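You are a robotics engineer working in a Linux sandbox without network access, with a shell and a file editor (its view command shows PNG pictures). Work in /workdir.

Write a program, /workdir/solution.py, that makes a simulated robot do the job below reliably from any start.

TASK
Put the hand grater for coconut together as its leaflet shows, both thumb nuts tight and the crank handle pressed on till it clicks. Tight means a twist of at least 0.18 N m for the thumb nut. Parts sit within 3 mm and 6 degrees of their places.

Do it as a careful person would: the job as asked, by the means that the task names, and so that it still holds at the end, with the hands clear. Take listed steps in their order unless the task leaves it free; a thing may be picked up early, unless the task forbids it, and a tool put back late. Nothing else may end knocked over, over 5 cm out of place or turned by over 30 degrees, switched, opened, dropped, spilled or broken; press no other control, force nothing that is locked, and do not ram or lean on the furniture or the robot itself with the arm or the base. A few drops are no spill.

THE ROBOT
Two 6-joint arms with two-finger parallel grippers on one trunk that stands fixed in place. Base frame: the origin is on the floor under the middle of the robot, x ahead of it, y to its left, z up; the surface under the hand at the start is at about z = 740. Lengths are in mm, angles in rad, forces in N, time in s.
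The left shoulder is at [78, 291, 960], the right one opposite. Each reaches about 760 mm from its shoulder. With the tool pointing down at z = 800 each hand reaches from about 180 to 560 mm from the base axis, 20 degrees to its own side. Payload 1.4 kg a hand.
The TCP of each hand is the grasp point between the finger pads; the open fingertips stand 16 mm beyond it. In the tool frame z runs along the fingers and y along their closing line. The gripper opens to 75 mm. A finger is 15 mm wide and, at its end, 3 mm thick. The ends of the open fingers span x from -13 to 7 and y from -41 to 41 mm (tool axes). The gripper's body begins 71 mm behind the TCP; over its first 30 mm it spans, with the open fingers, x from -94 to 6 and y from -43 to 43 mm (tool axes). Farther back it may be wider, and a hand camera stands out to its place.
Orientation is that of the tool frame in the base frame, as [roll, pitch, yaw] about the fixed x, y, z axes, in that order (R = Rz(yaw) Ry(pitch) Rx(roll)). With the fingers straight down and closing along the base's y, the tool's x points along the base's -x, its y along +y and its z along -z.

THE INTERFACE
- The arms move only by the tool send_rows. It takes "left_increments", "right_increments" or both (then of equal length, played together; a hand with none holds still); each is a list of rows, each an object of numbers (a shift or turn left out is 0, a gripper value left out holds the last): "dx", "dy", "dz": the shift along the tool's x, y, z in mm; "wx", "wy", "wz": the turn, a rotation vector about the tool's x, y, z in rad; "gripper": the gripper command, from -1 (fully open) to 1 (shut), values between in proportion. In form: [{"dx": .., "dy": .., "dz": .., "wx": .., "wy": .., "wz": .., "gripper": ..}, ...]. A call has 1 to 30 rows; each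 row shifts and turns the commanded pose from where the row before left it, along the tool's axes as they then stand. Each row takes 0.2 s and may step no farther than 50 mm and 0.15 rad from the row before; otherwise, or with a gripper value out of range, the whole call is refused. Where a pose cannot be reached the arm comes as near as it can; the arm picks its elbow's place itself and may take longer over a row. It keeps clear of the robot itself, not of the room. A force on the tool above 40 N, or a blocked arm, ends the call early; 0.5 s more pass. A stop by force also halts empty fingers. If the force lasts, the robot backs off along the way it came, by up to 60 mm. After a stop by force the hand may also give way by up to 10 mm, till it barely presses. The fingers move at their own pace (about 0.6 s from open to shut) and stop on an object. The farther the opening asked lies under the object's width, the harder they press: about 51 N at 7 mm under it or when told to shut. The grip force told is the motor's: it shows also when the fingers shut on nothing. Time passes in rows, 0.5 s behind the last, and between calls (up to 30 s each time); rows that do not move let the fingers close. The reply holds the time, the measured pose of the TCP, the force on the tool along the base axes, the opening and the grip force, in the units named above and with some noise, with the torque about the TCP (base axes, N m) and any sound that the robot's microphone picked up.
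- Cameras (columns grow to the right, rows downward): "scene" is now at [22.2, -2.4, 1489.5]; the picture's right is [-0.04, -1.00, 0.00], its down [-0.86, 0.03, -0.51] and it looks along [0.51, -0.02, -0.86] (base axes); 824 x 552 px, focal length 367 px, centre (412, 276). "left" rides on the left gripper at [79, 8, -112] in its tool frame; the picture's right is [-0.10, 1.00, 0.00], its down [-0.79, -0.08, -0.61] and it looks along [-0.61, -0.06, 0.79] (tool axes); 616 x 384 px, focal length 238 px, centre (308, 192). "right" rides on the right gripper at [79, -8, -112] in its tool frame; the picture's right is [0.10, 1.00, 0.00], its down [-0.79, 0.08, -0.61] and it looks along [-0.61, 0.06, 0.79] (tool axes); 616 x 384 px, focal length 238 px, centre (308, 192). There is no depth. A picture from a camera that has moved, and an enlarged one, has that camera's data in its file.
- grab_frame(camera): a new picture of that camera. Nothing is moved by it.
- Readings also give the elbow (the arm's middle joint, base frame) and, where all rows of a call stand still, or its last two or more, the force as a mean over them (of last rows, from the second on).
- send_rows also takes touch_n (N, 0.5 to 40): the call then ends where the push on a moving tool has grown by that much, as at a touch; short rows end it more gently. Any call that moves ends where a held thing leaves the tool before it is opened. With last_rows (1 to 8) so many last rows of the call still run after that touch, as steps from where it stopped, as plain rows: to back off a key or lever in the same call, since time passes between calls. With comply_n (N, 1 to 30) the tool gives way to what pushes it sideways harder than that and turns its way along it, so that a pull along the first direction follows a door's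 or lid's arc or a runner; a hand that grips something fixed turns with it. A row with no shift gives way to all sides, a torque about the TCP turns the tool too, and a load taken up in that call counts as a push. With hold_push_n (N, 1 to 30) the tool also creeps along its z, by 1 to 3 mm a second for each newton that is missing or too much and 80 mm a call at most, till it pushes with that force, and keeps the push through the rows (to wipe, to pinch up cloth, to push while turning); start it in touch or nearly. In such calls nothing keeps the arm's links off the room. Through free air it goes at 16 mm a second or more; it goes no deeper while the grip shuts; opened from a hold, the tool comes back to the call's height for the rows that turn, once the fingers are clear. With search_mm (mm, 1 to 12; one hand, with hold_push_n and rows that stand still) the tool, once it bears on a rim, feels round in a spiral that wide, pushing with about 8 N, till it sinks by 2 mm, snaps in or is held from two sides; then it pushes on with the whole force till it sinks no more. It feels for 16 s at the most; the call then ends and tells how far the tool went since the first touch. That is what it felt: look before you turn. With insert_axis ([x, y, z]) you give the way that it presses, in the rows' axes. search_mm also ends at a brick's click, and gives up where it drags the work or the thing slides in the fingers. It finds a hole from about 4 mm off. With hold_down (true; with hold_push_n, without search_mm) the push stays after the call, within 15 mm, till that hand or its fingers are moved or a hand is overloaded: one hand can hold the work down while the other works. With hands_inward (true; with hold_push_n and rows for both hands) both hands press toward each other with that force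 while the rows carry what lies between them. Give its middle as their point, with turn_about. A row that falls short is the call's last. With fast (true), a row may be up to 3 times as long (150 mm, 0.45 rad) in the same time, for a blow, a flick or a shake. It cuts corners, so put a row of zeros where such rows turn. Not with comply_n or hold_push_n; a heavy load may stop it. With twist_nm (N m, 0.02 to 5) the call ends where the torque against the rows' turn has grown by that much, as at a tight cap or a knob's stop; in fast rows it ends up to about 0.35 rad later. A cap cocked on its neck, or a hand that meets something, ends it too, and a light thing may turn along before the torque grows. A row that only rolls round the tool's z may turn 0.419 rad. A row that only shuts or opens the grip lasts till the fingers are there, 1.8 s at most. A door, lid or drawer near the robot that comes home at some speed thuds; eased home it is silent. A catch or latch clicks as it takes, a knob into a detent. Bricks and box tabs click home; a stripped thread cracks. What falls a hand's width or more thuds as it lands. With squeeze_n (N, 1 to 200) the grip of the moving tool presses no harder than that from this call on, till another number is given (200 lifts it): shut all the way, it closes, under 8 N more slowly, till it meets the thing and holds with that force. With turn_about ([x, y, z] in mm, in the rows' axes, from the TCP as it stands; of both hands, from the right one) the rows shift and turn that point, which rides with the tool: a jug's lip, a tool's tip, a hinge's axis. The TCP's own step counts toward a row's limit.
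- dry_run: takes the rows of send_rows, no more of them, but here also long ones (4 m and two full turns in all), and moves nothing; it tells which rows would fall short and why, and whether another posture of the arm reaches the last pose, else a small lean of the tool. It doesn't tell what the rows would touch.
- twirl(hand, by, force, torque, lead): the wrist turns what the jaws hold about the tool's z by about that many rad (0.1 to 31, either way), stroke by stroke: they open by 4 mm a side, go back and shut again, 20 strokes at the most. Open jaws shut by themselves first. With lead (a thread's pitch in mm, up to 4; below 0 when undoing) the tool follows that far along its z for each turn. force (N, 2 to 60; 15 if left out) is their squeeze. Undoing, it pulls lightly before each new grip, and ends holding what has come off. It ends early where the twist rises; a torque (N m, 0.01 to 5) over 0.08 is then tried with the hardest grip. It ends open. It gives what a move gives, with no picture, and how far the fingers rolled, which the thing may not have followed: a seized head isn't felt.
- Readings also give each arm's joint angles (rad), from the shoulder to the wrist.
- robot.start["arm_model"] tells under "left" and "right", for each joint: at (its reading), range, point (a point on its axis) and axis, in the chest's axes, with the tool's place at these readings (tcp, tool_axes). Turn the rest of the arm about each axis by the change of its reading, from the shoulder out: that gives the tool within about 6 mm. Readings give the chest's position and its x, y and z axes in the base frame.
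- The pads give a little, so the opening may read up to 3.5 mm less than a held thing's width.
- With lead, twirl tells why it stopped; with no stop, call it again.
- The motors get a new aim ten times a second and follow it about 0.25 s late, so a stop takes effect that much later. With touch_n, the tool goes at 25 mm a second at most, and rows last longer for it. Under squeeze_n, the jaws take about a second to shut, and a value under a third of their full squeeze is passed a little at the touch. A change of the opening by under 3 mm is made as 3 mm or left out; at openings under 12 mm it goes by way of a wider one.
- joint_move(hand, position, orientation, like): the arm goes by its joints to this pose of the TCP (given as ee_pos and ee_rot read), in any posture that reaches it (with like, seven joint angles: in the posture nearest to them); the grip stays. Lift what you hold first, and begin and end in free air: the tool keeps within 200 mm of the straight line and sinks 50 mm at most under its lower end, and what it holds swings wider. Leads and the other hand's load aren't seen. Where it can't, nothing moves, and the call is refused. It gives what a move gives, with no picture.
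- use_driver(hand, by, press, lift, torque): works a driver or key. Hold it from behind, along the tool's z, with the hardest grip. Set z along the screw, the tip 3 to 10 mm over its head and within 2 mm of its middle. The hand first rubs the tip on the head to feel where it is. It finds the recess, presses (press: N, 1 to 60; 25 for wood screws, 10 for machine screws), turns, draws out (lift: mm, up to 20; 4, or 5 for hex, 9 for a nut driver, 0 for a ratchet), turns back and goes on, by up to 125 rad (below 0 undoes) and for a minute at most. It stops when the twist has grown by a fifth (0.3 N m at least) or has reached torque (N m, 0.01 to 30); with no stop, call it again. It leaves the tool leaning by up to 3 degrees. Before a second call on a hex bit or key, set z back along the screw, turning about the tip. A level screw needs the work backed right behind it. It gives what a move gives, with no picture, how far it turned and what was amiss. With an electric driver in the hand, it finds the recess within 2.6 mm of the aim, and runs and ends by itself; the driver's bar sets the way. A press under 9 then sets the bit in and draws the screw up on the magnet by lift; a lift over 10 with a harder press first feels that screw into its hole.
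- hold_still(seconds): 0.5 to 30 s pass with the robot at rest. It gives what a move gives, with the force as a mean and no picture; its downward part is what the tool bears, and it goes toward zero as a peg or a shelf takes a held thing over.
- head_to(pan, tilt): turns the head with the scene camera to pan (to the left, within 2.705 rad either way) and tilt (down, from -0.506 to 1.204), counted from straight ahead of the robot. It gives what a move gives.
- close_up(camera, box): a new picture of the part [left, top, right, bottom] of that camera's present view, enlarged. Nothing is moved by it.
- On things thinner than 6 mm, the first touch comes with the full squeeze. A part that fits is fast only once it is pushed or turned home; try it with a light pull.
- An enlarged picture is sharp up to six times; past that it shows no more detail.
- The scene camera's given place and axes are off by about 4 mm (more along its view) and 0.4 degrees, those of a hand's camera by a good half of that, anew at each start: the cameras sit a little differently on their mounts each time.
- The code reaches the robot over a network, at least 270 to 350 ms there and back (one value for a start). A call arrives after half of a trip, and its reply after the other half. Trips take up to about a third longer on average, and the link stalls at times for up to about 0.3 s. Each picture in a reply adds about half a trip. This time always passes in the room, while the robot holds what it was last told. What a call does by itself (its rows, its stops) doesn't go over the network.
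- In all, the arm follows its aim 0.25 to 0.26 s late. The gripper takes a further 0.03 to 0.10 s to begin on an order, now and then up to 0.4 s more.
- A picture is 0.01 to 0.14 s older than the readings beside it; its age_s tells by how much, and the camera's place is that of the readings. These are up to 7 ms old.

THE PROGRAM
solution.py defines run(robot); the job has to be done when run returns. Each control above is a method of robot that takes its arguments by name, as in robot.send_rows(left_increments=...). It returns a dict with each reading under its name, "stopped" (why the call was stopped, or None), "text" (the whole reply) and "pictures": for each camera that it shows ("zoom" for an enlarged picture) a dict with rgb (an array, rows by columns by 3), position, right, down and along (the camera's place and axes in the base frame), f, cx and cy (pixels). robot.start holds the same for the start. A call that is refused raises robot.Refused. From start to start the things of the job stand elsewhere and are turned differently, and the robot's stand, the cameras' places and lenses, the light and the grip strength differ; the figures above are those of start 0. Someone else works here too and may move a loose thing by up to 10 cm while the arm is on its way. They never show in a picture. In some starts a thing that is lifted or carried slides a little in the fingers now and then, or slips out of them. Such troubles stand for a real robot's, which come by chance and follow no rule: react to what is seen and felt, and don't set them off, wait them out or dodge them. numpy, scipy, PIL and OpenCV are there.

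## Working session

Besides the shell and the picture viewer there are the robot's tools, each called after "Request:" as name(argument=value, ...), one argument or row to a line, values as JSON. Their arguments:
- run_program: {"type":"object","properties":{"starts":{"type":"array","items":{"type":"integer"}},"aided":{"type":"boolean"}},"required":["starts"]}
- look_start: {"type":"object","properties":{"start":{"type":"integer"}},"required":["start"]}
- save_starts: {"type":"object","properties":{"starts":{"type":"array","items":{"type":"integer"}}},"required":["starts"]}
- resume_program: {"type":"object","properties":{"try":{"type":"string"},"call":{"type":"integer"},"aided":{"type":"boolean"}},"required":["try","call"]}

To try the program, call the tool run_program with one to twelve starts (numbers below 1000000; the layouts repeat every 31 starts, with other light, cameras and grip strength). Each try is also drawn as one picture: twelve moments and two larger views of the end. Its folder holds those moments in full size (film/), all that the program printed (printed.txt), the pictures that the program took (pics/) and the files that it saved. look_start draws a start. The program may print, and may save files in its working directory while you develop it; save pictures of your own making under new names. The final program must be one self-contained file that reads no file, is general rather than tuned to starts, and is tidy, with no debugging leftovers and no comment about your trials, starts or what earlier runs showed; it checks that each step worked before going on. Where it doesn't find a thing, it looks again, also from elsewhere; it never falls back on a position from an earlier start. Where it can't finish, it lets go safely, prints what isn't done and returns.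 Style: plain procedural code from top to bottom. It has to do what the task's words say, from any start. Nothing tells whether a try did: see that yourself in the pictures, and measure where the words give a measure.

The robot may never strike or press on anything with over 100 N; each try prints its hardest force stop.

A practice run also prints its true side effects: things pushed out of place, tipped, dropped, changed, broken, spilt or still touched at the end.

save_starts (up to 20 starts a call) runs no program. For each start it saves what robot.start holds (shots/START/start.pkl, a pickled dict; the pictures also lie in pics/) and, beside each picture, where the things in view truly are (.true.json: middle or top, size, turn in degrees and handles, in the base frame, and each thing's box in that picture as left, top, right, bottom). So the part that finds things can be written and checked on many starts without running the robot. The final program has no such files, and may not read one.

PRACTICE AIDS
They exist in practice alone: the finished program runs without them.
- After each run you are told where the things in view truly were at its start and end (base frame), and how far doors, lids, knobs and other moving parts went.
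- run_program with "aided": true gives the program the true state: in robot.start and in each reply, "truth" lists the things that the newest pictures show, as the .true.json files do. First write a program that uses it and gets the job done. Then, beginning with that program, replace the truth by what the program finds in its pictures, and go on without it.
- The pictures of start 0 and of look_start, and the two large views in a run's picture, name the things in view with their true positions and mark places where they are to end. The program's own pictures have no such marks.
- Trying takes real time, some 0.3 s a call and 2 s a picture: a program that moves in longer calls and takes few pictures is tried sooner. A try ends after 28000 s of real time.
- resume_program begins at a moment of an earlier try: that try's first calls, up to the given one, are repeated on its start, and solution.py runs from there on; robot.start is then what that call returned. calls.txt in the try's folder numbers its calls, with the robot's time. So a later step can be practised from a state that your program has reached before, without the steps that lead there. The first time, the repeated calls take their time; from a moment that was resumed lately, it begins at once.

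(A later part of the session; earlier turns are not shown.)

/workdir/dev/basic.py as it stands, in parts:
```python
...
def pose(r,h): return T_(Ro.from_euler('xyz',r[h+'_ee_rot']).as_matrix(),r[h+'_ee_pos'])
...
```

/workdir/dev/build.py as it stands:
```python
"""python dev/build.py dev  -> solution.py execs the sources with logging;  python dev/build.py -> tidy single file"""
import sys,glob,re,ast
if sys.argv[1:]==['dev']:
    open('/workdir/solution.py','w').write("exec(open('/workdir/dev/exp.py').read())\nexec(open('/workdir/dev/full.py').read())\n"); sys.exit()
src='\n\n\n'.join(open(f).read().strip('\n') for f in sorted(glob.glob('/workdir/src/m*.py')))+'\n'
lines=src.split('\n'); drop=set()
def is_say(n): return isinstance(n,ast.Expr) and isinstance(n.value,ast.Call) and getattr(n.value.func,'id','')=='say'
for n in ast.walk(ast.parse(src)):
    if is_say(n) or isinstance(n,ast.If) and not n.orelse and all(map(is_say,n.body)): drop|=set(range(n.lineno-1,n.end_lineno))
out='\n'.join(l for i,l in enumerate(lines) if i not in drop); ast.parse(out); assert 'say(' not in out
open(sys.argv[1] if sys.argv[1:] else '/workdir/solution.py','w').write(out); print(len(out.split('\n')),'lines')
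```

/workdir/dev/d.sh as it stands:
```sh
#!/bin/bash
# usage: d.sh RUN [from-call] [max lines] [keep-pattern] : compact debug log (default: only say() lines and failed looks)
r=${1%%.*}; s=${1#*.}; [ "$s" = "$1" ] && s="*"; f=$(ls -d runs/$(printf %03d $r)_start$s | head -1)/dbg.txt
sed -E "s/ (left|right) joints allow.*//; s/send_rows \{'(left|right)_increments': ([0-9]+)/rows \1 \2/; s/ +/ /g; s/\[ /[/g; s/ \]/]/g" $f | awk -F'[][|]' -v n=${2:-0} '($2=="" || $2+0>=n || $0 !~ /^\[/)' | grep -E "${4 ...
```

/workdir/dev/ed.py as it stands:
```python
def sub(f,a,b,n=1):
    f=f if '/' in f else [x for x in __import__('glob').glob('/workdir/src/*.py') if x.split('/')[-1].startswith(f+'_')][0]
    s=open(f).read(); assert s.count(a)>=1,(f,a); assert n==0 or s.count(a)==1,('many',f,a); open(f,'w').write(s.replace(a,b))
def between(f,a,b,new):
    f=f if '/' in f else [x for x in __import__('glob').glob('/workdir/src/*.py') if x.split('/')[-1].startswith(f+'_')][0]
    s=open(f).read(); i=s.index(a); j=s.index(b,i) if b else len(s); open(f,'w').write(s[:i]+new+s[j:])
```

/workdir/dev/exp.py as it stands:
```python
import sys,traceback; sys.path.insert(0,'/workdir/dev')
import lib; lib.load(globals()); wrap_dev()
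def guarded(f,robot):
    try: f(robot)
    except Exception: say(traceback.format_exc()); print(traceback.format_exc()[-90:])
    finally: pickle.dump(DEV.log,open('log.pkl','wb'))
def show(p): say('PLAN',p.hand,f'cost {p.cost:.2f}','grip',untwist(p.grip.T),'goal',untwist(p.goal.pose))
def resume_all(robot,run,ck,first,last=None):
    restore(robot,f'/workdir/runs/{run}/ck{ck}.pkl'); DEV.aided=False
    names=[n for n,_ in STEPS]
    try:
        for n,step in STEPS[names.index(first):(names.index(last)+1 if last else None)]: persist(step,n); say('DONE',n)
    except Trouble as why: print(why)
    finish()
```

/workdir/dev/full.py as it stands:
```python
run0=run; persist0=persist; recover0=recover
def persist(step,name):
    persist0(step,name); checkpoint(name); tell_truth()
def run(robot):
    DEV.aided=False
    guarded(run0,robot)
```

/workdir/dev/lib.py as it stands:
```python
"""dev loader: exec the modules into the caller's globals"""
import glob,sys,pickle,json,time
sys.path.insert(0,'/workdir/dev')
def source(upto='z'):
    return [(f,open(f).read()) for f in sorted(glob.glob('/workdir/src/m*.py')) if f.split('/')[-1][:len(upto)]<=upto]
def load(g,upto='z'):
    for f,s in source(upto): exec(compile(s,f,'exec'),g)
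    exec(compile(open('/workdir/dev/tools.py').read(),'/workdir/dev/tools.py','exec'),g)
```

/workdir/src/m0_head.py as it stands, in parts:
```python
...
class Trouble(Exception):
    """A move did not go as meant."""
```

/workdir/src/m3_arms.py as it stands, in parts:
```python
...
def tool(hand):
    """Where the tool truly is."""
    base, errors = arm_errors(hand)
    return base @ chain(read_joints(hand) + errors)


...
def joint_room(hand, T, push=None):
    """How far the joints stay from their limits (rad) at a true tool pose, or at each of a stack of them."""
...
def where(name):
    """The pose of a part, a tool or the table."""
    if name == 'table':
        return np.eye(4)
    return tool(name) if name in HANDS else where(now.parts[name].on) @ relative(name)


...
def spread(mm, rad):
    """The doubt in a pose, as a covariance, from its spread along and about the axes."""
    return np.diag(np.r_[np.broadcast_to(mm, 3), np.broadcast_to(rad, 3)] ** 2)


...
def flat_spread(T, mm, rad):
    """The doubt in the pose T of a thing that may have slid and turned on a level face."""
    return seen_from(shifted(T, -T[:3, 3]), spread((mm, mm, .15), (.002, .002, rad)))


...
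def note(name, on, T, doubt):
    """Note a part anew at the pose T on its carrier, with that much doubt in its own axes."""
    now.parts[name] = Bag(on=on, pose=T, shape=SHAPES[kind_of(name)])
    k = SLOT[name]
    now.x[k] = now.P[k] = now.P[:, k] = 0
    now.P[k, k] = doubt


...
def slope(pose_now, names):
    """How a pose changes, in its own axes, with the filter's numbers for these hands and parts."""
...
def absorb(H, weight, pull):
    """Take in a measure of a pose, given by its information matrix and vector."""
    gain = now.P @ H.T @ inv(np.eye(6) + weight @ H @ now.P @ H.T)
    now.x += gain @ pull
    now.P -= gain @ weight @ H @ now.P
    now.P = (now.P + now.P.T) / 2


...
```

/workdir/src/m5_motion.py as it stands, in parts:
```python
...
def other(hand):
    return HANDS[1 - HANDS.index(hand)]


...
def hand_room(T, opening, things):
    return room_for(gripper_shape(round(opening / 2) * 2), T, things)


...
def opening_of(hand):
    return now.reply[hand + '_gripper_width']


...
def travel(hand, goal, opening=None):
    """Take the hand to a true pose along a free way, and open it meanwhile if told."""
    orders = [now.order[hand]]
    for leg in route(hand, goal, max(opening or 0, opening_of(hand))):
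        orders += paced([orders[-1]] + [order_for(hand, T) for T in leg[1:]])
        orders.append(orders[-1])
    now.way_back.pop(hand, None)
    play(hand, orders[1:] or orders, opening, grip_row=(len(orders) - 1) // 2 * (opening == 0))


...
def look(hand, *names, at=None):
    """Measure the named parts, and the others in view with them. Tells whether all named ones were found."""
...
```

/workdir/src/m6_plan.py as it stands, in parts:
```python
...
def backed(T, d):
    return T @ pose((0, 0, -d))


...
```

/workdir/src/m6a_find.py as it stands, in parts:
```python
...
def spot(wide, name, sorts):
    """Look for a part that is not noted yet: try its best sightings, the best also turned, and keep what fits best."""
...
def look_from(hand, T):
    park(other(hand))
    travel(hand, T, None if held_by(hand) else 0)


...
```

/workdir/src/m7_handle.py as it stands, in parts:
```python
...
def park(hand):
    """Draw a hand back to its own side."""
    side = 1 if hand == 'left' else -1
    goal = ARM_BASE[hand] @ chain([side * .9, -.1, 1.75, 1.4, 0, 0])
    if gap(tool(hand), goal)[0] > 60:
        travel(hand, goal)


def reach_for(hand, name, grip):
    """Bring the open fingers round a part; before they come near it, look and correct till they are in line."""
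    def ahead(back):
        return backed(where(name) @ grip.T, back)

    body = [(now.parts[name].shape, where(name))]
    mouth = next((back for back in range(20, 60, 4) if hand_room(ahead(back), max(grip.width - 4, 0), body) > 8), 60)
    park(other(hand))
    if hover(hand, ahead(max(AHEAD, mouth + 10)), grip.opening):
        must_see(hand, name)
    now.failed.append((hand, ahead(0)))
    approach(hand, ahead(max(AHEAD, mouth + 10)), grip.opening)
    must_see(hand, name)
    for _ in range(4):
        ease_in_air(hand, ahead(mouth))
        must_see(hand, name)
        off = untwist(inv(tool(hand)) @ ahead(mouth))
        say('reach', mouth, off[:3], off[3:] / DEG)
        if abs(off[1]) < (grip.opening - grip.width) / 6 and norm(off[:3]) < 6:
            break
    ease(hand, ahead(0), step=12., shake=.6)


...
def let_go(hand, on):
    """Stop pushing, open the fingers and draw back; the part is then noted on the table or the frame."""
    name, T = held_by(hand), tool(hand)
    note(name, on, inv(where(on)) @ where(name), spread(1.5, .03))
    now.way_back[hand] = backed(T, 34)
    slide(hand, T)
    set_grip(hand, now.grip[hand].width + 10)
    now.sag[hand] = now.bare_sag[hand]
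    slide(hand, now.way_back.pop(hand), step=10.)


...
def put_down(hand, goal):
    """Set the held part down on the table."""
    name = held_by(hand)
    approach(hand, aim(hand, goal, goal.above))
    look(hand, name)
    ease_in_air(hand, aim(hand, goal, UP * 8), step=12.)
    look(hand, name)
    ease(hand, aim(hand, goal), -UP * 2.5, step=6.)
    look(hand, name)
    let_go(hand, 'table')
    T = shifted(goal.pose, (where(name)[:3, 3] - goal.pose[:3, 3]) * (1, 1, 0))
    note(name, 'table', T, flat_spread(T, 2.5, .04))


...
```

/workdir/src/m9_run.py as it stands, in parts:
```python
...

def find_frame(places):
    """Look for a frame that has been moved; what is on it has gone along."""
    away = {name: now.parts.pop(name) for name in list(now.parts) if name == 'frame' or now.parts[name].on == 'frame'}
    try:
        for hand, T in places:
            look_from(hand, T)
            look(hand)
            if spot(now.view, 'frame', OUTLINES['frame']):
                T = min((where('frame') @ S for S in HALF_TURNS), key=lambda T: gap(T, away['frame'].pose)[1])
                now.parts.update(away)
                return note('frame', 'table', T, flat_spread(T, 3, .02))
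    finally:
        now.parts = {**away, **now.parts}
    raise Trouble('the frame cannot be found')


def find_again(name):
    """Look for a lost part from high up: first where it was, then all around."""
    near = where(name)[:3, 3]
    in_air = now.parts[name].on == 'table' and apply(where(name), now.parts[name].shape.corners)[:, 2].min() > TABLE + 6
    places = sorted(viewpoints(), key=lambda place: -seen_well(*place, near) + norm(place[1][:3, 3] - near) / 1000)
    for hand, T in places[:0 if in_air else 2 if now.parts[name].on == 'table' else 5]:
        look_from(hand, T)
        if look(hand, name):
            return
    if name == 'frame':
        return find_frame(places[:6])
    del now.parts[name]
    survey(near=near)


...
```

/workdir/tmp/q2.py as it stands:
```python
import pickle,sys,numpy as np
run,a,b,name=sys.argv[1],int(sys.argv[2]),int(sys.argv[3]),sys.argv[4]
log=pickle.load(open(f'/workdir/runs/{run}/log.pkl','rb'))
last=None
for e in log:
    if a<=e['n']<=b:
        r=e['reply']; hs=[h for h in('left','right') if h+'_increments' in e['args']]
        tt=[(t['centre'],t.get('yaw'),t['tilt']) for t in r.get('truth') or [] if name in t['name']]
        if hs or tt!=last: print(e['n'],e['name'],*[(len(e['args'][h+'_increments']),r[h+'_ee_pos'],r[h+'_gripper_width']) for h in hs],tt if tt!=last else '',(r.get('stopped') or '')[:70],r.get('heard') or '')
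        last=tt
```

View /workdir/tmp/a.png

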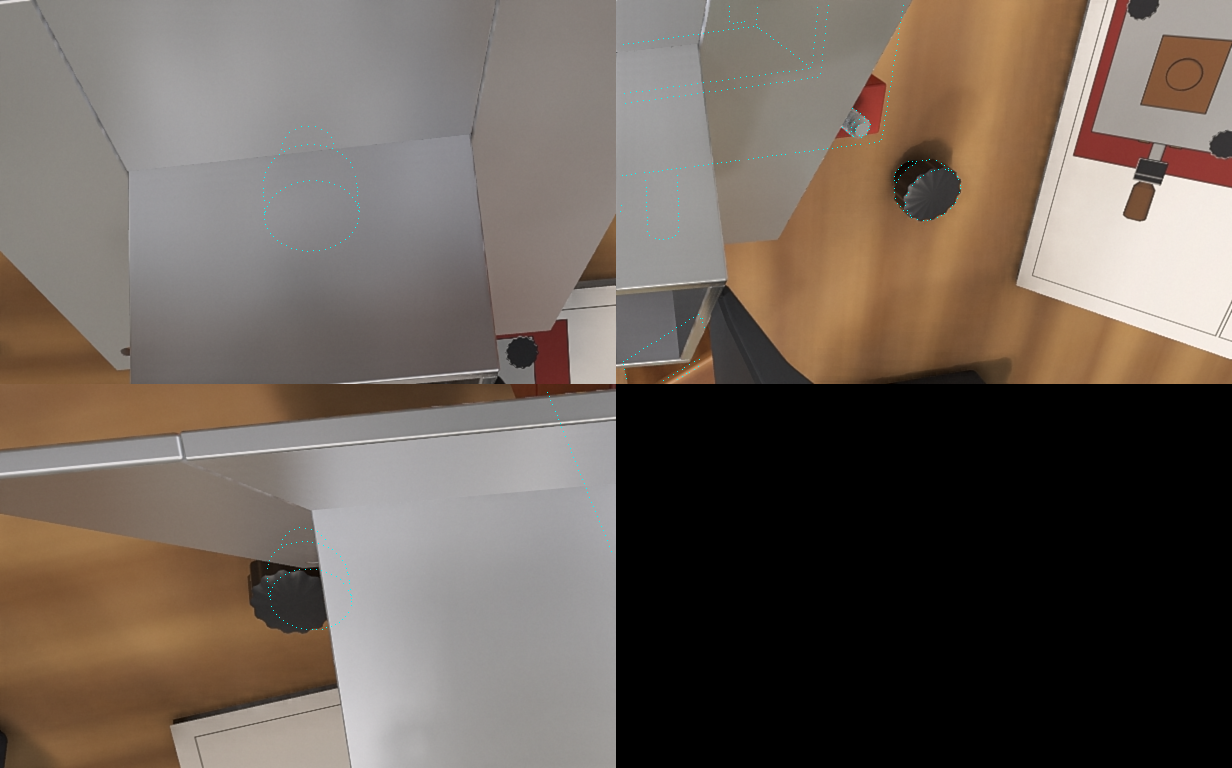

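```bash
cd /workdir && cat > tmp/e1.py <<'EOF'
import sys; sys.path.insert(0,'dev')
from ed import *
sub('m5',"grip_row=(len(orders) - 1) // 2 * (opening == 0))","grip_row=0 if (opening or 0) > opening_of(hand) else max(len(orders) - 5, len(orders) // 2 - 1))")
sub('m7','''def reach_for(hand, name, grip):''','''def clear_of(name, T, width):
    """How far back from the tool pose T, at which they hold a part, the fingers are clear of it."""
    body = [(now.parts[name].shape, where(name))]
    return next((back for back in range(20, 60, 4) if hand_room(backed(T, back), max(width - 4, 0), body) > 8), 60)


def reach_for(hand, name, grip):''')
between('m7',"    body = [(now.parts[name].shape, where(name))]\n    mouth =","    park(other(hand))","    mouth = clear_of(name, ahead(0), grip.width)\n")
sub('m7',"    now.way_back[hand] = backed(T, 34)\n","""    back = clear_of(name, T, now.grip[hand].width)
    now.way_back[hand] = backed(T, back if back > 34 and joint_room(hand, backed(T, back)) > .02 else 34)
""")
EOF
python tmp/e1.py; cat > solution.py <<'EOF'
exec(open('/workdir/dev/exp.py').read())
exec(open('/workdir/dev/full.py').read())
restore0=restore
def restore(robot,path):
    restore0(robot,path); travel('left',backed(tool('left'),25))
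def run(robot): guarded(lambda r: resume_all(r,'041_start12',269,'nut 1',None),robot)
EOF
ls runs/041_start12/*.pkl; tail -3 runs/041_start12/calls.txt; grep -n " 46[34]\.[0-9] s" runs/041_start12/calls.txt
```

```text
runs/041_start12/ck269.pkl
runs/041_start12/log.pkl
344 592.7 s send_rows
345 594.4 s send_rows
346 597.3 s send_rows
283:283 463.7 s send_rows
284:284 464.0 s close_up
```

Request:
resume_program(
  try="041_start12",
  call=284,
  aided=true,
)

```text
start 12: the program ran to its end; ended at 1205 s after 276 calls; force stops 0; side effects: none; picture: runs/042_start12/film.png
truly, at the start (base frame, mm): grater frame middle [573.0, 410.0, 812.0], turned -90.0 degrees; catch pan middle [399.0, 627.0, 758.0], turned -90.0 degrees; bearing block middle [356.0, 414.0, 762.0], turned -144.0 degrees; bearing block middle [337.0, 301.0, 762.0], turned -93.0 degrees; pinned roller middle [429.0, 447.0, 763.0], turned 180.0 degrees; feed hopper middle [575.0, 621.0, 765.0], turned -92.0 degrees; wooden pusher middle [504.0, 143.0, 781.0], turned -153.0 degrees; crank handle middle [393.0, 217.0, 753.0], turned -8.0 degrees; thumb nut middle [631.0, 238.0, 754.0], turned -72.0 degrees; thumb nut middle [474.0, 259.0, 754.0], turned -92.0 degrees; brown carton front bottom flap middle [389.0, -250.0, 742.0], turned to 0.0 degrees (shut 90.0, open 0.0); brown carton left bottom flap middle [393.0, -215.0, 749.0], turned to 0.0 degrees (shut 90.0, open 0.0); brown carton back bottom flap middle [389.0, -420.0, 752.0], turned to 0.0 degrees (shut 90.0, open 0.0); brown carton left wall middle [483.0, -215.0, 749.0], turned to 2.0 degrees (shut 90.0, open 0.0); brown carton back wall middle [483.0, -420.0, 752.0], turned to 178.0 degrees (shut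 90.0, open 0.0); brown carton front top flap middle [577.0, -250.0, 742.0], turned to 0.0 degrees (shut 90.0, open 0.0)
truly, at the end (base frame, mm): grater frame middle [495.0, 388.0, 812.0], turned -94.0 degrees; catch pan middle [495.0, 389.0, 776.0], turned -94.0 degrees; bearing block middle [500.0, 449.0, 844.0], turned -94.0 degrees; bearing block middle [492.0, 328.0, 844.0], turned -94.0 degrees; pinned roller middle [495.0, 375.0, 840.0], turned 176.0 degrees; feed hopper middle [496.0, 388.0, 893.0], turned -94.0 degrees; wooden pusher middle [496.0, 388.0, 915.0], turned -94.0 degrees; crank handle middle [488.0, 268.0, 813.0], turned -4.0 degrees; thumb nut middle [445.0, 452.0, 885.0], turned -79.0 degrees; thumb nut middle [546.0, 325.0, 885.0], turned 105.0 degrees; brown carton back bottom flap middle [389.0, -420.0, 752.0], turned to 0.0 degrees (shut 90.0, open 0.0); brown carton right bottom flap middle [393.0, -455.0, 745.0], turned to -0.0 degrees (shut 90.0, open 0.0); brown carton back wall middle [483.0, -420.0, 752.0], turned to 178.0 degrees (shut 90.0, open 0.0); brown carton front bottom flap middle [389.0, -250.0, 742.0], turned to 0.0 degrees (shut 90.0, open 0.0); brown carton left bottom flap middle [393.0, -215.0, 749.0], turned to 0.0 degrees (shut 90.0, open 0.0)
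truly, parts that move: brown carton front bottom flap turns from 90 (shut) to 0 (open) degrees: 0 at the start, 0 to 0 on the way, 0 at the end; brown carton left bottom flap turns from 90 (shut) to 0 (open) degrees: 0 at the start, 0 to 0 on the way, 0 at the end; brown carton back bottom flap turns from 90 (shut) to 0 (open) degrees: 0 at the start, 0 to 0 on the way, 0 at the end; brown carton left wall turns from 90 (shut) to 0 (open) degrees: 2 at the start, 2 to 2 on the way, 2 at the end; brown carton back wall turns from 90 (shut) to 0 (open) degrees: 178 at the start, 178 to 178 on the way, 178 at the end; brown carton front top flap turns from 90 (shut) to 0 (open) degrees: 0 at the start, 0 to 0 on the way, 0 at the end; brown carton right bottom flap turns from 90 (shut) to 0 (open) degrees: -0 at the start, -0 to -0 on the way, -0 at the end
nut 2: the left camera does not find the nut 2
```

```bash
cd /workdir && dev/d.sh 42 0 100 "MOVE|TOW|PLAN|tow |TROUBLE|confirm|seated|line up|advance|DONE|STROKES|stroke|pressed|TRUTH" | cut -c1-170
```

```text
[270|466] PLAN nut 1 left 1.44 [-1.73 0. 20. 0. 2.62 0.] [60. 55. 137. 0. 0. -1.05]
[286|494] line up [0.32 -1.09 11.94] [-0.03 -0.18 0.2]
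[288|498] line up [0.21 0.97 9.76] [0.11 0.04 0.22]
[290|501] line up [-0.16 0.09 11.33] [-0.06 0.21 0.02]
[292|505] advance 0 1 [0.58 -1.41 -0.57] [-0.51 -0.07 0.31]
[295|510] STROKES left 415 295 [-2. 0. 29.5 0. 3.14 0.]
[348|724] stroke 2150 49 False True 131.79835807521988 [0.02, 0.0, -0.09]
[352|734] stroke 2198 7 True True 131.65439868287228 [-0.1, 0.19, -0.04]
[354|737] TRUTH frame [495.0, 388.0, 812.0] -94.0 | pan [-1. -0.07 36.] y0 t0 | block [-60.2 0.8 104.] y0 t0 | block [60.06 1.19 104.] y0 t0 | roller [15.96 1.12 100.] y2
[354|737] DONE nut 1
[354|737] MOVE nut 2 left 3.45 [-4.13 0. 30.16 3.03 0. 0.81] [380. 580. -0.7]
[378|782] TROUBLE nut 2 the left camera does not find the nut 2
[388|796] confirm nut 2 0.55
[388|796] PLAN nut 2 left 0.94 [1.67 -0.97 21.52 2.95 -0.79 0.39] [-60. -55. 137. 0. 0. 0.26]
[405|835] line up [-0.72 -0.86 11.86] [0.05 -0.13 -0.21]
[407|838] line up [-0.1 0.92 12.13] [0.05 -0.12 0.06]
[409|842] line up [0.39 -0.07 10.32] [0.06 -0.09 -0.12]
[411|846] advance 0 1 [0.74 0.88 1.06] [0.13 0.09 0.31]
[414|850] STROKES left 280 200 [-4.27 0. 28.39 0. 2.79 0.]
[485|1095] stroke 2149 37 False True 130.98050401988735 [-0.02, 0.07, -0.01]
[489|1105] stroke 2186 10 True True 130.9088280842882 [0.25, -0.1, 0.02]
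[491|1108] TRUTH frame [495.0, 388.0, 812.0] -94.0 | pan [-0. 0. 36.] y0 t0 | block [-60.2 0.8 104.] y0 t0 | block [60.06 1.19 104.] y0 t0 | roller [15.96 1.12 100.] y270
[491|1108] DONE nut 2
[491|1108] PLAN crank left 1.42 [21.7 6.55 -24.81 1.34 -1.34 1.12] [-88. 0. 100. 0. 2.49 1.91]
[507|1134] line up [-24.1 -0.19 0.31] [0.09 -0.24 0.1]
[509|1138] advance 13.0 0 [-13.82 0.61 0.4] [0.18 0.16 -0.07]
[511|1142] advance 0 3 [0.92 -0.14 -0.13] [0.07 -0.36 0.8]
[512|1146] pressed 22 snap
[516|1151] TRUTH frame [495.0, 388.0, 812.0] -94.0 | pan [-1. -0.07 36.] y0 t0 | block [-61.2 0.73 104.] y0 t0 | block [60.06 1.19 104.] y0 t0 | roller [12.97 0.91 100.] 
[516|1151] DONE crank
[516|1151] PLAN pusher left 1.12 [-1.37 -1.37 73.52 1.11 -2.68 0.15] [0. 0. 5.5 0. 0. 0.]
[532|1180] line up [-0.95 -0.54 48.31] [0.13 -0.12 -0.11]
[534|1184] line up [0.28 -0.18 49.7] [-0.04 -0.03 -0.03]
[536|1187] advance 39.0 0 [0.34 -0.55 38.31] [-0.03 0.03 0.15]
[538|1192] advance 14.0 0 [-0.21 0.19 14.85] [-0.18 0.02 0.15]
[540|1195] advance 0 1.5 [-0.25 0.59 -1.01] [0.08 -0.01 -0.04]
[544|1200] seated pusher [-0.41 0.22 -1.43] [-0.11 0.59 -0.07]
[544|1200] TRUTH frame [495.0, 388.0, 812.0] -94.0 | pan [-1. -0.07 36.] y0 t0 | block [-61.2 0.73 104.] y0 t0 | block [60.06 1.19 104.] y0 t0 | roller [12.97 0.91 100.] 
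[544|1200] DONE pusher
```

```bash
cd /workdir && python tmp/q2.py 042_start12 366 382 nut | cut -c1-200; dev/d.sh 42 369 12 "look" | cut -c1-170; python dev/build.py dev
```

```text
366 send_rows (3, [446.6, 248.8, 806.7], 25.8) [([445.0, 452.0, 885.0], -80.0, 0), ([460.0, 258.0, 783.0], -80.0, 68), ([393.0, 30.0, 758.0], 2.0, 0)]  
368 send_rows (30, [363.9, 589.8, 798.7], 25.8) [([445.0, 452.0, 885.0], -80.0, 0), ([380.0, 571.0, 780.0], 36.0, 1)]  
369 send_rows (1, [364.7, 590.5, 797.4], 25.8) [([445.0, 452.0, 885.0], -80.0, 0), ([381.0, 572.0, 778.0], 36.0, 1)]  
371 send_rows (10, [367.7, 588.0, 774.6], 25.8) [([445.0, 452.0, 885.0], -80.0, 0), ([384.0, 568.0, 756.0], 35.0, 1)]  
373 send_rows (11, [368.6, 590.5, 772.2], 25.8) [([445.0, 452.0, 885.0], -80.0, 0), ([385.0, 570.0, 754.0], 35.0, 1)]  
375 send_rows (1, [367.9, 590.3, 773.4], 25.8) [([445.0, 452.0, 885.0], -80.0, 0), ([386.0, 570.0, 754.0], 35.0, 1)]  
376 send_rows (1, [368.2, 590.8, 773.4], 35.7) [([445.0, 452.0, 885.0], -80.0, 0), ([386.0, 570.0, 754.0], 35.0, 0)]  
377 send_rows (4, [353.8, 597.3, 795.6], 35.7)   
379 send_rows (17, [371.7, 442.9, 999.5], 0.0)   
381 send_rows (3, [304.5, 411.3, 1018.3], 0.0)   
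[370|771] look left ('nut 2',) ok=True f=720 1.0s corr 1.8mm 0.36deg nut2 29/83/100/0.2
[372|774] look left ('nut 2',) ok=True f=720 1.4s corr 0.0mm 0.01deg nut2 29/82/100/0.1
[374|778] look left ('nut 2',) ok=True f=720 0.9s corr 0.0mm 0.01deg nut2 29/83/100/0.1
[378|782] look left ('nut 2',) ok=False f=720 0.8s corr 0.0mm 0.01deg
[380|787] look left ('nut 2',) ok=False f=721 1.0s corr 2.5mm 0.62deg fra 195/79/93/1.3 hop 39/86/100/1.0 pan 34/55/100/1.5!
[382|789] look left ('nut 2',) ok=False f=721 1.0s corr 0.7mm 0.18deg fra 174/80/98/0.6 pan 31/53/100/0.5!
[384|792] look left () ok=True f=238 1.5s corr 1.4mm 0.43deg fra 204/79/96/0.9 hop 242/77/100/0.6 pan 75/79/100/0.9 rol 15/15/100/0.3! pus 136/69/98/2.8 cra 83/78/93/4.6
[387|796] look left () ok=True f=238 1.2s corr 0.9mm 0.22deg fra 252/77/94/1.3 hop 307/78/97/0.6 pan 65/77/91/1.1 rol 13/40/100/0.3! pus 102/71/100/1.8 cra 78/74/94/2.9 b
[390|803] look left ('nut 2',) ok=True f=721 1.1s corr 2.9mm 0.47deg nut2 58/77/91/0.9
[392|805] look left ('nut 2',) ok=True f=721 0.9s corr 1.4mm 0.09deg nut2 58/74/86/1.1
[394|809] look left ('nut 2',) ok=True f=721 1.0s corr 0.6mm 0.11deg nut2 60/76/87/0.7
[399|817] look left ('nut 2',) ok=True f=724 1.0s corr 0.3mm 0.03deg nut2 41/80/68/0.9
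```

```bash
cd /workdir && cat > tmp/e1.py <<'EOF'
import sys; sys.path.insert(0,'dev')
from ed import *
sub('m7',"    note(name, 'table', T, flat_spread(T, 2.5, .04))\n","""    note(name, 'table', T, flat_spread(T, 60, .3))
    absorb(slope(lambda: inv(tool(hand)) @ where(name), [hand, name]), inv(spread(2.5, .04)), np.zeros(6))
""")
between('m9','def find_frame(places)','def find_again','''def find_frame(places):
    """Look for a frame that has been moved; what is on it has gone along."""
    riders = {name: now.parts.pop(name) for name in list(now.parts) if now.parts[name].on == 'frame'}
    before = now.parts.pop('frame')
    try:
        for hand, T in places:
            look_from(hand, T)
            look(hand)
            if spot(now.view, 'frame', OUTLINES['frame']):
                for rider in riders.values():
                    rider.pose = HALF_TURNS[int(where('frame')[:3, 0] @ before.pose[:3, 0] < 0)] @ rider.pose
                return
    finally:
        now.parts = {'frame': before, **riders, **now.parts}
    raise Trouble('the frame cannot be found')


''')
EOF
python tmp/e1.py; python dev/build.py dev
```

```text
(no output)
```

Request:
run_program(
  starts=[2,3,5,6,8,11,14,15],
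  aided=true,
)

```text
start 2: the program ran to its end; ended at 1296 s after 591 calls; force stops 0; side effects: none; picture: runs/043_start2/film.png
truly, at the start (base frame, mm): grater frame middle [545.0, 36.0, 812.0], turned 175.0 degrees; catch pan middle [365.0, 284.0, 758.0], turned -172.0 degrees; bearing block middle [422.0, 175.0, 762.0], turned 88.0 degrees; bearing block middle [312.0, 58.0, 762.0], turned 11.0 degrees; pinned roller middle [388.0, 56.0, 763.0], turned 180.0 degrees; feed hopper middle [563.0, 222.0, 765.0], turned -98.0 degrees; wooden pusher middle [465.0, -124.0, 781.0], turned 35.0 degrees; crank handle middle [340.0, -106.0, 753.0], turned 11.0 degrees; thumb nut middle [314.0, -34.0, 754.0], turned -9.0 degrees; thumb nut middle [442.0, -204.0, 754.0], turned -147.0 degrees; coconut milk brick middle [343.0, -320.0, 758.0], turned 2.0 degrees; pandan paste box middle [438.0, -315.0, 757.0], turned -87.0 degrees; shipping label middle [553.0, -310.0, 815.0], turned -90.0 degrees; flour box middle [363.0, -410.0, 760.0], turned 0.0 degrees; label feeder middle [579.0, -310.0, 777.0], turned -90.0 degrees
truly, at the end (base frame, mm): grater frame middle [440.0, 84.0, 812.0], turned 171.0 degrees; catch pan middle [444.0, 83.0, 776.0], turned 171.0 degrees; bearing block middle [382.0, 93.0, 844.0], turned 171.0 degrees; pinned roller middle [428.0, 86.0, 840.0], turned 81.0 degrees; feed hopper middle [440.0, 84.0, 893.0], turned -9.0 degrees; wooden pusher middle [439.0, 84.0, 915.0], turned -8.0 degrees; crank handle middle [321.0, 102.0, 813.0], turned -98.0 degrees; thumb nut middle [508.0, 129.0, 885.0], turned -139.0 degrees; thumb nut middle [373.0, 39.0, 885.0], turned 172.0 degrees; flour box middle [363.0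, -410.0, 760.0], turned 0.0 degrees; brown carton left bottom flap middle [343.0, -565.0, 749.0], turned to 0.0 degrees (shut 90.0, open 0.0); coconut milk brick middle [343.0, -320.0, 758.0], turned 2.0 degrees; brown carton front bottom flap middle [339.0, -600.0, 742.0], turned to 0.0 degrees (shut 90.0, open 0.0); brown carton left wall middle [433.0, -565.0, 749.0], turned to 2.0 degrees (shut 90.0, open 0.0); brown carton middle [433.0, -600.0, 742.0], turned -90.0 degrees; pandan paste box middle [438.0, -315.0, 757.0], turned -87.0 degrees
truly, parts that move: brown carton left bottom flap turns from 90 (shut) to 0 (open) degrees: 0 at the start, 0 to 0 on the way, 0 at the end; brown carton front bottom flap turns from 90 (shut) to 0 (open) degrees: 0 at the start, 0 to 0 on the way, 0 at the end; brown carton left wall turns from 90 (shut) to 0 (open) degrees: 2 at the start, 2 to 2 on the way, 2 at the end; brown carton left top flap turns from 90 (shut) to 0 (open) degrees: 0 at the start, 0 to 0 on the way, 0 at the end
pan: the pan is not in the middle
The grater is put together.

start 3: the program ran to its end; ended at 408 s after 222 calls; force stops 0; side effects: none; picture: runs/043_start3/film.png
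truly, at the start (base frame, mm): grater frame middle [599.0, -131.0, 812.0], turned 79.0 degrees; catch pan middle [415.0, 130.0, 758.0], turned 93.0 degrees; bearing block middle [345.0, -2.0, 762.0], turned -52.0 degrees; bearing block middle [471.0, -221.0, 762.0], turned 177.0 degrees; pinned roller middle [423.0, -70.0, 763.0], turned 176.0 degrees; feed hopper middle [582.0, 74.0, 765.0], turned -95.0 degrees; wooden pusher middle [402.0, -371.0, 781.0], turned 171.0 degrees; crank handle middle [391.0, -274.0, 753.0], turned 0.0 degrees; thumb nut middle [364.0, -202.0, 754.0], turned -143.0 degrees; thumb nut middle [587.0, -362.0, 754.0], turned 88.0 degrees; coconut milk brick middle [393.0, -470.0, 758.0], turned 2.0 degrees; pandan paste box middle [488.0, -465.0, 757.0], turned -87.0 degrees; flour box middle [413.0, -560.0, 760.0], turned 0.0 degrees; shipping label middle [603.0, -460.0, 815.0], turned -90.0 degrees
truly, at the end (base frame, mm): grater frame middle [599.0, -131.0, 812.0], turned 79.0 degrees; catch pan middle [600.0, -131.0, 776.0], turned 79.0 degrees; bearing block middle [588.0, -190.0, 844.0], turned -100.0 degrees; bearing block middle [503.0, -303.0, 762.0], turned -160.0 degrees; pinned roller middle [423.0, -70.0, 763.0], turned 176.0 degrees; feed hopper middle [582.0, 74.0, 765.0], turned -95.0 degrees; wooden pusher middle [402.0, -371.0, 781.0], turned 171.0 degrees; crank handle middle [391.0, -274.0, 753.0], turned 0.0 degrees; thumb nut middle [587.0, -362.0, 754.0], turned 88.0 degrees; coconut milk brick middle [393.0, -470.0, 758.0], turned 2.0 degrees; flour box middle [413.0, -560.0, 760.0], turned 0.0 degrees; pandan paste box middle [488.0, -465.0, 757.0], turned -87.0 degrees; brown carton left bottom flap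 middle [393.0, -715.0, 749.0], turned to 0.0 degrees (shut 90.0, open 0.0); brown carton front bottom flap middle [389.0, -750.0, 742.0], turned to 0.0 degrees (shut 90.0, open 0.0); shipping label middle [603.0, -460.0, 815.0], turned -90.0 degrees
truly, parts that move: brown carton left bottom flap turns from 90 (shut) to 0 (open) degrees: 0 at the start, 0 to 0 on the way, 0 at the end; brown carton front bottom flap turns from 90 (shut) to 0 (open) degrees: 0 at the start, 0 to 0 on the way, 0 at the end; brown carton left wall turns from 90 (shut) to 0 (open) degrees: 2 at the start, 2 to 2 on the way, 2 at the end; brown carton left top flap turns from 90 (shut) to 0 (open) degrees: 0 at the start, 0 to 0 on the way, 0 at the end
block 2: the right camera does not find the block 2
block 2: the right arm stopped: stopped in row 1 (right hand): the held thing left the tool; the commanded pose is now the measured one
block 2: no grip takes the block 2 to its place
block 2: no grip takes the block 2 to its place
block 2: no grip takes the block 2 to its place
block 2: no grip takes the block 2 to its place
the block 2 could not be fitted
Not done: block 2, roller, hopper, nut 1, nut 2, crank, pusher

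start 5: the program ran to its end; ended at 1217 s after 531 calls; force stops 0; side effects: none; picture: runs/043_start5/film.png
truly, at the start (base frame, mm): grater frame middle [534.0, -2.0, 812.0], turned -98.0 degrees; catch pan middle [352.0, 279.0, 758.0], turned -90.0 degrees; bearing block middle [294.0, 158.0, 762.0], turned 2.0 degrees; bearing block middle [297.0, 78.0, 762.0], turned -101.0 degrees; pinned roller middle [394.0, 70.0, 763.0], turned 180.0 degrees; feed hopper middle [569.0, 247.0, 765.0], turned -89.0 degrees; wooden pusher middle [610.0, -165.0, 781.0], turned -84.0 degrees; crank handle middle [415.0, -208.0, 753.0], turned -20.0 degrees; thumb nut middle [462.0, 175.0, 754.0], turned -105.0 degrees; thumb nut middle [360.0, -103.0, 754.0], turned 7.0 degrees; coconut milk brick middle [343.0, -320.0, 758.0], turned 2.0 degrees; pandan paste box middle [438.0, -315.0, 757.0], turned -87.0 degrees; shipping label middle [553.0, -310.0, 815.0], turned -90.0 degrees; flour box middle [363.0, -410.0, 760.0], turned 0.0 degrees
truly, at the end (base frame, mm): grater frame middle [446.0, -8.0, 812.0], turned -103.0 degrees; catch pan middle [447.0, -9.0, 776.0], turned -105.0 degrees; bearing block middle [460.0, 51.0, 844.0], turned 77.0 degrees; bearing block middle [434.0, -66.0, 844.0], turned 77.0 degrees; pinned roller middle [444.0, -21.0, 840.0], turned 167.0 degrees; feed hopper middle [447.0, -9.0, 893.0], turned -103.0 degrees; wooden pusher middle [447.0, -8.0, 915.0], turned -103.0 degrees; crank handle middle [420.0, -126.0, 813.0], turned -12.0 degrees; thumb nut middle [406.0, 63.0, 885.0], turned 16.0 degrees; thumb nut middle [487.0, -79.0, 885.0], turned -98.0 degrees; flour box middle [363.0, -410.0, 760.0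], turned 0.0 degrees; brown carton left bottom flap middle [343.0, -565.0, 749.0], turned to 0.0 degrees (shut 90.0, open 0.0); brown carton front bottom flap middle [339.0, -600.0, 742.0], turned to 0.0 degrees (shut 90.0, open 0.0); coconut milk brick middle [343.0, -320.0, 758.0], turned 2.0 degrees; brown carton left wall middle [433.0, -565.0, 749.0], turned to 2.0 degrees (shut 90.0, open 0.0); pandan paste box middle [438.0, -315.0, 757.0], turned -87.0 degrees
truly, parts that move: brown carton left bottom flap turns from 90 (shut) to 0 (open) degrees: 0 at the start, 0 to 0 on the way, 0 at the end; brown carton front bottom flap turns from 90 (shut) to 0 (open) degrees: 0 at the start, 0 to 0 on the way, 0 at the end; brown carton left wall turns from 90 (shut) to 0 (open) degrees: 2 at the start, 2 to 2 on the way, 2 at the end; brown carton left top flap turns from 90 (shut) to 0 (open) degrees: 0 at the start, 0 to 0 on the way, 0 at the end
The grater is put together.

start 6: the program ran to its end; ended at 1197 s after 525 calls; force stops 0; side effects: none; picture: runs/043_start6/film.png
truly, at the start (base frame, mm): grater frame middle [547.0, 63.0, 812.0], turned -87.0 degrees; catch pan middle [362.0, 291.0, 758.0], turned 175.0 degrees; bearing block middle [330.0, 179.0, 762.0], turned -108.0 degrees; bearing block middle [323.0, 30.0, 762.0], turned -72.0 degrees; pinned roller middle [405.0, 39.0, 763.0], turned 176.0 degrees; feed hopper middle [543.0, 265.0, 765.0], turned -90.0 degrees; wooden pusher middle [491.0, -121.0, 781.0], turned -119.0 degrees; crank handle middle [314.0, -127.0, 753.0], turned -1.0 degrees; thumb nut middle [406.0, -122.0, 754.0], turned -63.0 degrees; thumb nut middle [480.0, -222.0, 754.0],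 turned 14.0 degrees; coconut milk brick middle [343.0, -320.0, 758.0], turned 2.0 degrees; pandan paste box middle [438.0, -315.0, 757.0], turned -87.0 degrees; shipping label middle [553.0, -310.0, 815.0], turned -90.0 degrees; flour box middle [363.0, -410.0, 760.0], turned 0.0 degrees; label feeder middle [579.0, -310.0, 777.0], turned -90.0 degrees
truly, at the end (base frame, mm): grater frame middle [399.0, 49.0, 812.0], turned -93.0 degrees; catch pan middle [397.0, 50.0, 776.0], turned 85.0 degrees; bearing block middle [396.0, -11.0, 844.0], turned -93.0 degrees; bearing block middle [403.0, 109.0, 844.0], turned 87.0 degrees; pinned roller middle [398.0, 36.0, 840.0], turned 177.0 degrees; feed hopper middle [398.0, 49.0, 893.0], turned -93.0 degrees; wooden pusher middle [397.0, 49.0, 915.0], turned 87.0 degrees; crank handle middle [393.0, -72.0, 813.0], turned -3.0 degrees; thumb nut middle [347.0, 112.0, 885.0], turned 144.0 degrees; thumb nut middle [450.0, -15.0, 885.0], turned -47.0 degrees; flour box middle [363.0, -410.0, 760.0], turned 0.0 degrees; brown carton left bottom flap middle [343.0, -565.0, 749.0], turned to 0.0 degrees (shut 90.0, open 0.0); coconut milk brick middle [343.0, -320.0, 758.0], turned 2.0 degrees; brown carton front bottom flap middle [339.0, -600.0, 742.0], turned to 0.0 degrees (shut 90.0, open 0.0); brown carton left wall middle [433.0, -565.0, 749.0], turned to 2.0 degrees (shut 90.0, open 0.0); pandan paste box middle [438.0, -315.0, 757.0], turned -87.0 degrees
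truly, parts that move: brown carton left bottom flap turns from 90 (shut) to 0 (open) degrees: 0 at the start, 0 to 0 on the way, 0 at the end; brown carton front bottom flap turns from 90 (shut) to 0 (open) degrees: 0 at the start, 0 to 0 on the way, 0 at the end; brown carton left wall turns from 90 (shut) to 0 (open) degrees: 2 at the start, 2 to 2 on the way, 2 at the end; brown carton left top flap turns from 90 (shut) to 0 (open) degrees: 0 at the start, 0 to 0 on the way, 0 at the end
block 1: the left camera does not find the block 1
The grater is put together.

start 8: the program ran to its end; ended at 282 s after 160 calls; force stops 0; side effects: none; picture: runs/043_start8/film.png
truly, at the start (base frame, mm): grater frame middle [573.0, 10.0, 812.0], turned -90.0 degrees; catch pan middle [409.0, 219.0, 758.0], turned 80.0 degrees; bearing block middle [341.0, 117.0, 762.0], turned 17.0 degrees; bearing block middle [370.0, 52.0, 762.0], turned 56.0 degrees; pinned roller middle [444.0, 20.0, 763.0], turned -180.0 degrees; feed hopper middle [593.0, 218.0, 765.0], turned 89.0 degrees; wooden pusher middle [505.0, -148.0, 781.0], turned -80.0 degrees; crank handle middle [385.0, -171.0, 753.0], turned 0.0 degrees; thumb nut middle [353.0, -98.0, 754.0], turned 0.0 degrees; thumb nut middle [472.0, -268.0, 754.0], turned 99.0 degrees; coconut milk brick middle [393.0, -370.0, 758.0], turned 2.0 degrees; pandan paste box middle [488.0, -365.0, 757.0], turned -87.0 degrees; flour box middle [413.0, -460.0, 760.0], turned 0.0 degrees; shipping label middle [603.0, -360.0, 815.0], turned -90.0 degrees
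truly, at the end (base frame, mm): grater frame middle [573.0, 10.0, 812.0], turned -90.0 degrees; catch pan middle [575.0, 10.0, 776.0], turned -90.0 degrees; bearing block middle [573.0, 70.0, 844.0], turned -91.0 degrees; bearing block middle [573.0, -50.0, 844.0], turned 91.0 degrees; pinned roller middle [444.0, 20.0, 763.0], turned -180.0 degrees; feed hopper middle [593.0, 218.0, 765.0], turned 89.0 degrees; wooden pusher middle [505.0, -148.0, 781.0], turned -80.0 degrees; crank handle middle [385.0, -171.0, 753.0], turned 0.0 degrees; thumb nut middle [353.0, -98.0, 754.0], turned 0.0 degrees; thumb nut middle [472.0, -268.0, 754.0], turned 99.0 degrees; flour box middle [413.0, -460.0, 760.0], turned 0.0 degrees; coconut milk brick middle [393.0, -370.0, 758.0], turned 2.0 degrees; brown carton left bottom flap middle [393.0, -615.0, 749.0], turned to 0.0 degrees (shut 90.0, open 0.0); brown carton front bottom flap middle [389.0, -650.0, 742.0], turned to 0.0 degrees (shut 90.0, open 0.0); pandan paste box middle [488.0, -365.0, 757.0], turned -87.0 degrees; brown carton left wall middle [483.0, -615.0, 749.0], turned to 2.0 degrees (shut 90.0, open 0.0)
truly, parts that move: brown carton left bottom flap turns from 90 (shut) to 0 (open) degrees: 0 at the start, 0 to 0 on the way, 0 at the end; brown carton front bottom flap turns from 90 (shut) to 0 (open) degrees: 0 at the start, 0 to 0 on the way, 0 at the end; brown carton left wall turns from 90 (shut) to 0 (open) degrees: 2 at the start, 2 to 2 on the way, 2 at the end
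block 2: the right camera does not find the block 2
re dimension 0, with gufunc signature (n?,k),(k,m?)->(n?,m?) (size 4 is different from 1)

start 11: the program ran to its end; ended at 1271 s after 546 calls; force stops 0; side effects: none; picture: runs/043_start11/film.png
truly, at the start (base frame, mm): grater frame middle [555.0, 57.0, 812.0], turned -92.0 degrees; catch pan middle [356.0, 252.0, 758.0], turned -104.0 degrees; bearing block middle [320.0, -10.0, 762.0], turned 32.0 degrees; bearing block middle [305.0, 87.0, 762.0], turned -131.0 degrees; pinned roller middle [402.0, 62.0, 763.0], turned -175.0 degrees; feed hopper middle [560.0, 258.0, 765.0], turned -94.0 degrees; wooden pusher middle [608.0, -140.0, 781.0], turned -115.0 degrees; crank handle middle [326.0, -102.0, 753.0], turned -8.0 degrees; thumb nut middle [524.0, -144.0, 754.0], turned -103.0 degrees; thumb nut middle [344.0, -188.0, 754.0], turned -74.0 degrees; coconut milk brick middle [343.0, -320.0, 758.0], turned 2.0 degrees; pandan paste box middle [438.0, -315.0, 757.0], turned -87.0 degrees; shipping label middle [553.0, -310.0, 815.0], turned -90.0 degrees; flour box middle [363.0, -410.0, 760.0], turned 0.0 degrees; label feeder middle [579.0, -310.0, 777.0], turned -90.0 degrees
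truly, at the end (base frame, mm): grater frame middle [421.0, 19.0, 812.0], turned -96.0 degrees; catch pan middle [421.0, 20.0, 776.0], turned 83.0 degrees; bearing block middle [428.0, 79.0, 844.0], turned 84.0 degrees; bearing block middle [415.0, -41.0, 844.0], turned 84.0 degrees; pinned roller middle [419.0, 6.0, 840.0], turned 174.0 degrees; feed hopper middle [422.0, 20.0, 893.0], turned -96.0 degrees; wooden pusher middle [423.0, 21.0, 915.0], turned -96.0 degrees; thumb nut middle [373.0, 85.0, 885.0], turned -128.0 degrees; thumb nut middle [469.0, -47.0, 885.0], turned 65.0 degrees; flour box middle [363.0, -410.0, 760.0], turned 0.0 degrees; brown carton left bottom flap middle [343.0, -565.0, 749.0], turned to 0.0 degrees (shut 90.0, open 0.0); brown carton front bottom flap middle [339.0, -600.0, 742.0], turned to 0.0 degrees (shut 90.0, open 0.0); coconut milk brick middle [343.0, -320.0, 758.0], turned 2.0 degrees; brown carton left wall middle [433.0, -565.0, 749.0], turned to 2.0 degrees (shut 90.0, open 0.0); pandan paste box middle [438.0, -315.0, 757.0], turned -87.0 degrees; brown carton back bottom flap middle [339.0, -770.0, 752.0], turned to 0.0 degrees (shut 90.0, open 0.0)
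truly, parts that move: brown carton left bottom flap turns from 90 (shut) to 0 (open) degrees: 0 at the start, 0 to 0 on the way, 0 at the end; brown carton front bottom flap turns from 90 (shut) to 0 (open) degrees: 0 at the start, 0 to 0 on the way, 0 at the end; brown carton left wall turns from 90 (shut) to 0 (open) degrees: 2 at the start, 2 to 2 on the way, 2 at the end; brown carton back bottom flap turns from 90 (shut) to 0 (open) degrees: 0 at the start, 0 to 0 on the way, 0 at the end
pan: the pan is not in the middle
The grater is put together.

start 14: the program ran to its end; ended at 1111 s after 473 calls; force stops 0; side effects: none; picture: runs/043_start14/film.png
truly, at the start (base frame, mm): grater frame middle [482.0, 214.0, 812.0], turned -94.0 degrees; catch pan middle [310.0, 425.0, 758.0], turned -119.0 degrees; bearing block middle [264.0, 319.0, 762.0], turned -84.0 degrees; bearing block middle [255.0, 257.0, 762.0], turned -37.0 degrees; pinned roller middle [336.0, 237.0, 763.0], turned -179.0 degrees; feed hopper middle [506.0, 407.0, 765.0], turned -91.0 degrees; wooden pusher middle [542.0, -11.0, 781.0], turned -84.0 degrees; crank handle middle [305.0, 53.0, 753.0], turned -25.0 degrees; thumb nut middle [441.0, 29.0, 754.0], turned 30.0 degrees; thumb nut middle [272.0, 181.0, 754.0], turned -82.0 degrees; coconut milk brick middle [293.0, -170.0, 758.0], turned 2.0 degrees; pandan paste box middle [388.0, -165.0, 757.0], turned -87.0 degrees; shipping label middle [503.0, -160.0, 815.0], turned -90.0 degrees; flour box middle [313.0, -260.0, 760.0], turned 0.0 degrees; label feeder middle [529.0, -160.0, 777.0], turned -90.0 degrees; grater leaflet middle [696.0, 254.0, 873.0], turned -87.0 degrees
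truly, at the end (base frame, mm): grater frame middle [482.0, 214.0, 812.0], turned -94.0 degrees; catch pan middle [481.0, 214.0, 776.0], turned 85.0 degrees; bearing block middle [485.0, 275.0, 844.0], turned -93.0 degrees; bearing block middle [478.0, 154.0, 844.0], turned -93.0 degrees; pinned roller middle [481.0, 201.0, 840.0], turned 177.0 degrees; feed hopper middle [482.0, 213.0, 893.0], turned 87.0 degrees; wooden pusher middle [481.0, 213.0, 915.0], turned -93.0 degrees; crank handle middle [470.0, 94.0, 813.0], turned 176.0 degrees; thumb nut middle [431.0, 277.0, 885.0], turned -139.0 degrees; thumb nut middle [533.0, 151.0, 885.0], turned -144.0 degrees; brown carton left bottom flap middle [293.0, -415.0, 749.0], turned to 0.0 degrees (shut 90.0, open 0.0); brown carton front bottom flap middle [289.0, -450.0, 742.0], turned to 0.0 degrees (shut 90.0, open 0.0); brown carton back bottom flap middle [289.0, -620.0, 752.0], turned to 0.0 degrees (shut 90.0, open 0.0); brown carton left wall middle [383.0, -415.0, 749.0], turned to 2.0 degrees (shut 90.0, open 0.0); brown carton middle [383.0, -450.0, 742.0], turned -90.0 degrees; flour box middle [313.0, -260.0, 760.0], turned 0.0 degrees
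truly, parts that move: brown carton left bottom flap turns from 90 (shut) to 0 (open) degrees: 0 at the start, 0 to 0 on the way, 0 at the end; brown carton front bottom flap turns from 90 (shut) to 0 (open) degrees: 0 at the start, 0 to 0 on the way, 0 at the end; brown carton back bottom flap turns from 90 (shut) to 0 (open) degrees: 0 at the start, 0 to 0 on the way, 0 at the end; brown carton left wall turns from 90 (shut) to 0 (open) degrees: 2 at the start, 2 to 2 on the way, 2 at the end; brown carton left top flap turns from 90 (shut) to 0 (open) degrees: 0 at the start, 0 to 0 on the way, 0 at the end; brown carton front top flap turns from 90 (shut) to 0 (open) degrees: 0 at the start, 0 to 0 on the way, 0 at the end
The grater is put together.

start 15: the program ran to its end; ended at 1343 s after 642 calls; force stops 0; side effects: none; picture: runs/043_start15/film.png
truly, at the start (base frame, mm): grater frame middle [556.0, 45.0, 812.0], turned -88.0 degrees; catch pan middle [386.0, 254.0, 758.0], turned -176.0 degrees; bearing block middle [297.0, 183.0, 762.0], turned -90.0 degrees; bearing block middle [300.0, 69.0, 762.0], turned 101.0 degrees; pinned roller middle [405.0, 77.0, 763.0], turned 176.0 degrees; feed hopper middle [548.0, 255.0, 765.0], turned -101.0 degrees; wooden pusher middle [343.0, -236.0, 781.0], turned 33.0 degrees; crank handle middle [326.0, -120.0, 753.0], turned 20.0 degrees; thumb nut middle [474.0, -102.0, 754.0], turned -176.0 degrees; thumb nut middle [289.0, 119.0, 754.0], turned -1.0 degrees; coconut milk brick middle [343.0, -320.0, 758.0], turned 2.0 degrees; pandan paste box middle [438.0, -315.0, 757.0], turned -87.0 degrees; shipping label middle [553.0, -310.0, 815.0], turned -90.0 degrees; flour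 box middle [363.0, -410.0, 760.0], turned 0.0 degrees; label feeder middle [579.0, -310.0, 777.0], turned -90.0 degrees
truly, at the end (base frame, mm): grater frame middle [397.0, 40.0, 812.0], turned -97.0 degrees; catch pan middle [396.0, 41.0, 776.0], turned 81.0 degrees; bearing block middle [390.0, -20.0, 844.0], turned -97.0 degrees; bearing block middle [405.0, 100.0, 844.0], turned 83.0 degrees; pinned roller middle [396.0, 27.0, 840.0], turned 173.0 degrees; feed hopper middle [396.0, 41.0, 893.0], turned 83.0 degrees; wooden pusher middle [396.0, 40.0, 915.0], turned 83.0 degrees; crank handle middle [381.0, -80.0, 813.0], turned 173.0 degrees; thumb nut middle [444.0, -27.0, 885.0], turned 177.0 degrees; thumb nut middle [350.0, 106.0, 885.0], turned 129.0 degrees; flour box middle [363.0, -410.0, 760.0], turned 0.0 degrees; brown carton left bottom flap middle [343.0, -565.0, 749.0], turned to 0.0 degrees (shut 90.0, open 0.0); coconut milk brick middle [343.0, -320.0, 758.0], turned 2.0 degrees; brown carton front bottom flap middle [339.0, -600.0, 742.0], turned to 0.0 degrees (shut 90.0, open 0.0); brown carton left wall middle [433.0, -565.0, 749.0], turned to 2.0 degrees (shut 90.0, open 0.0); brown carton middle [433.0, -600.0, 742.0], turned -90.0 degrees
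truly, parts that move: brown carton left bottom flap turns from 90 (shut) to 0 (open) degrees: 0 at the start, 0 to 0 on the way, 0 at the end; brown carton front bottom flap turns from 90 (shut) to 0 (open) degrees: 0 at the start, 0 to 0 on the way, 0 at the end; brown carton left wall turns from 90 (shut) to 0 (open) degrees: 2 at the start, 2 to 2 on the way, 2 at the end
block 2: the left camera does not find the block 2
The grater is put together.
```

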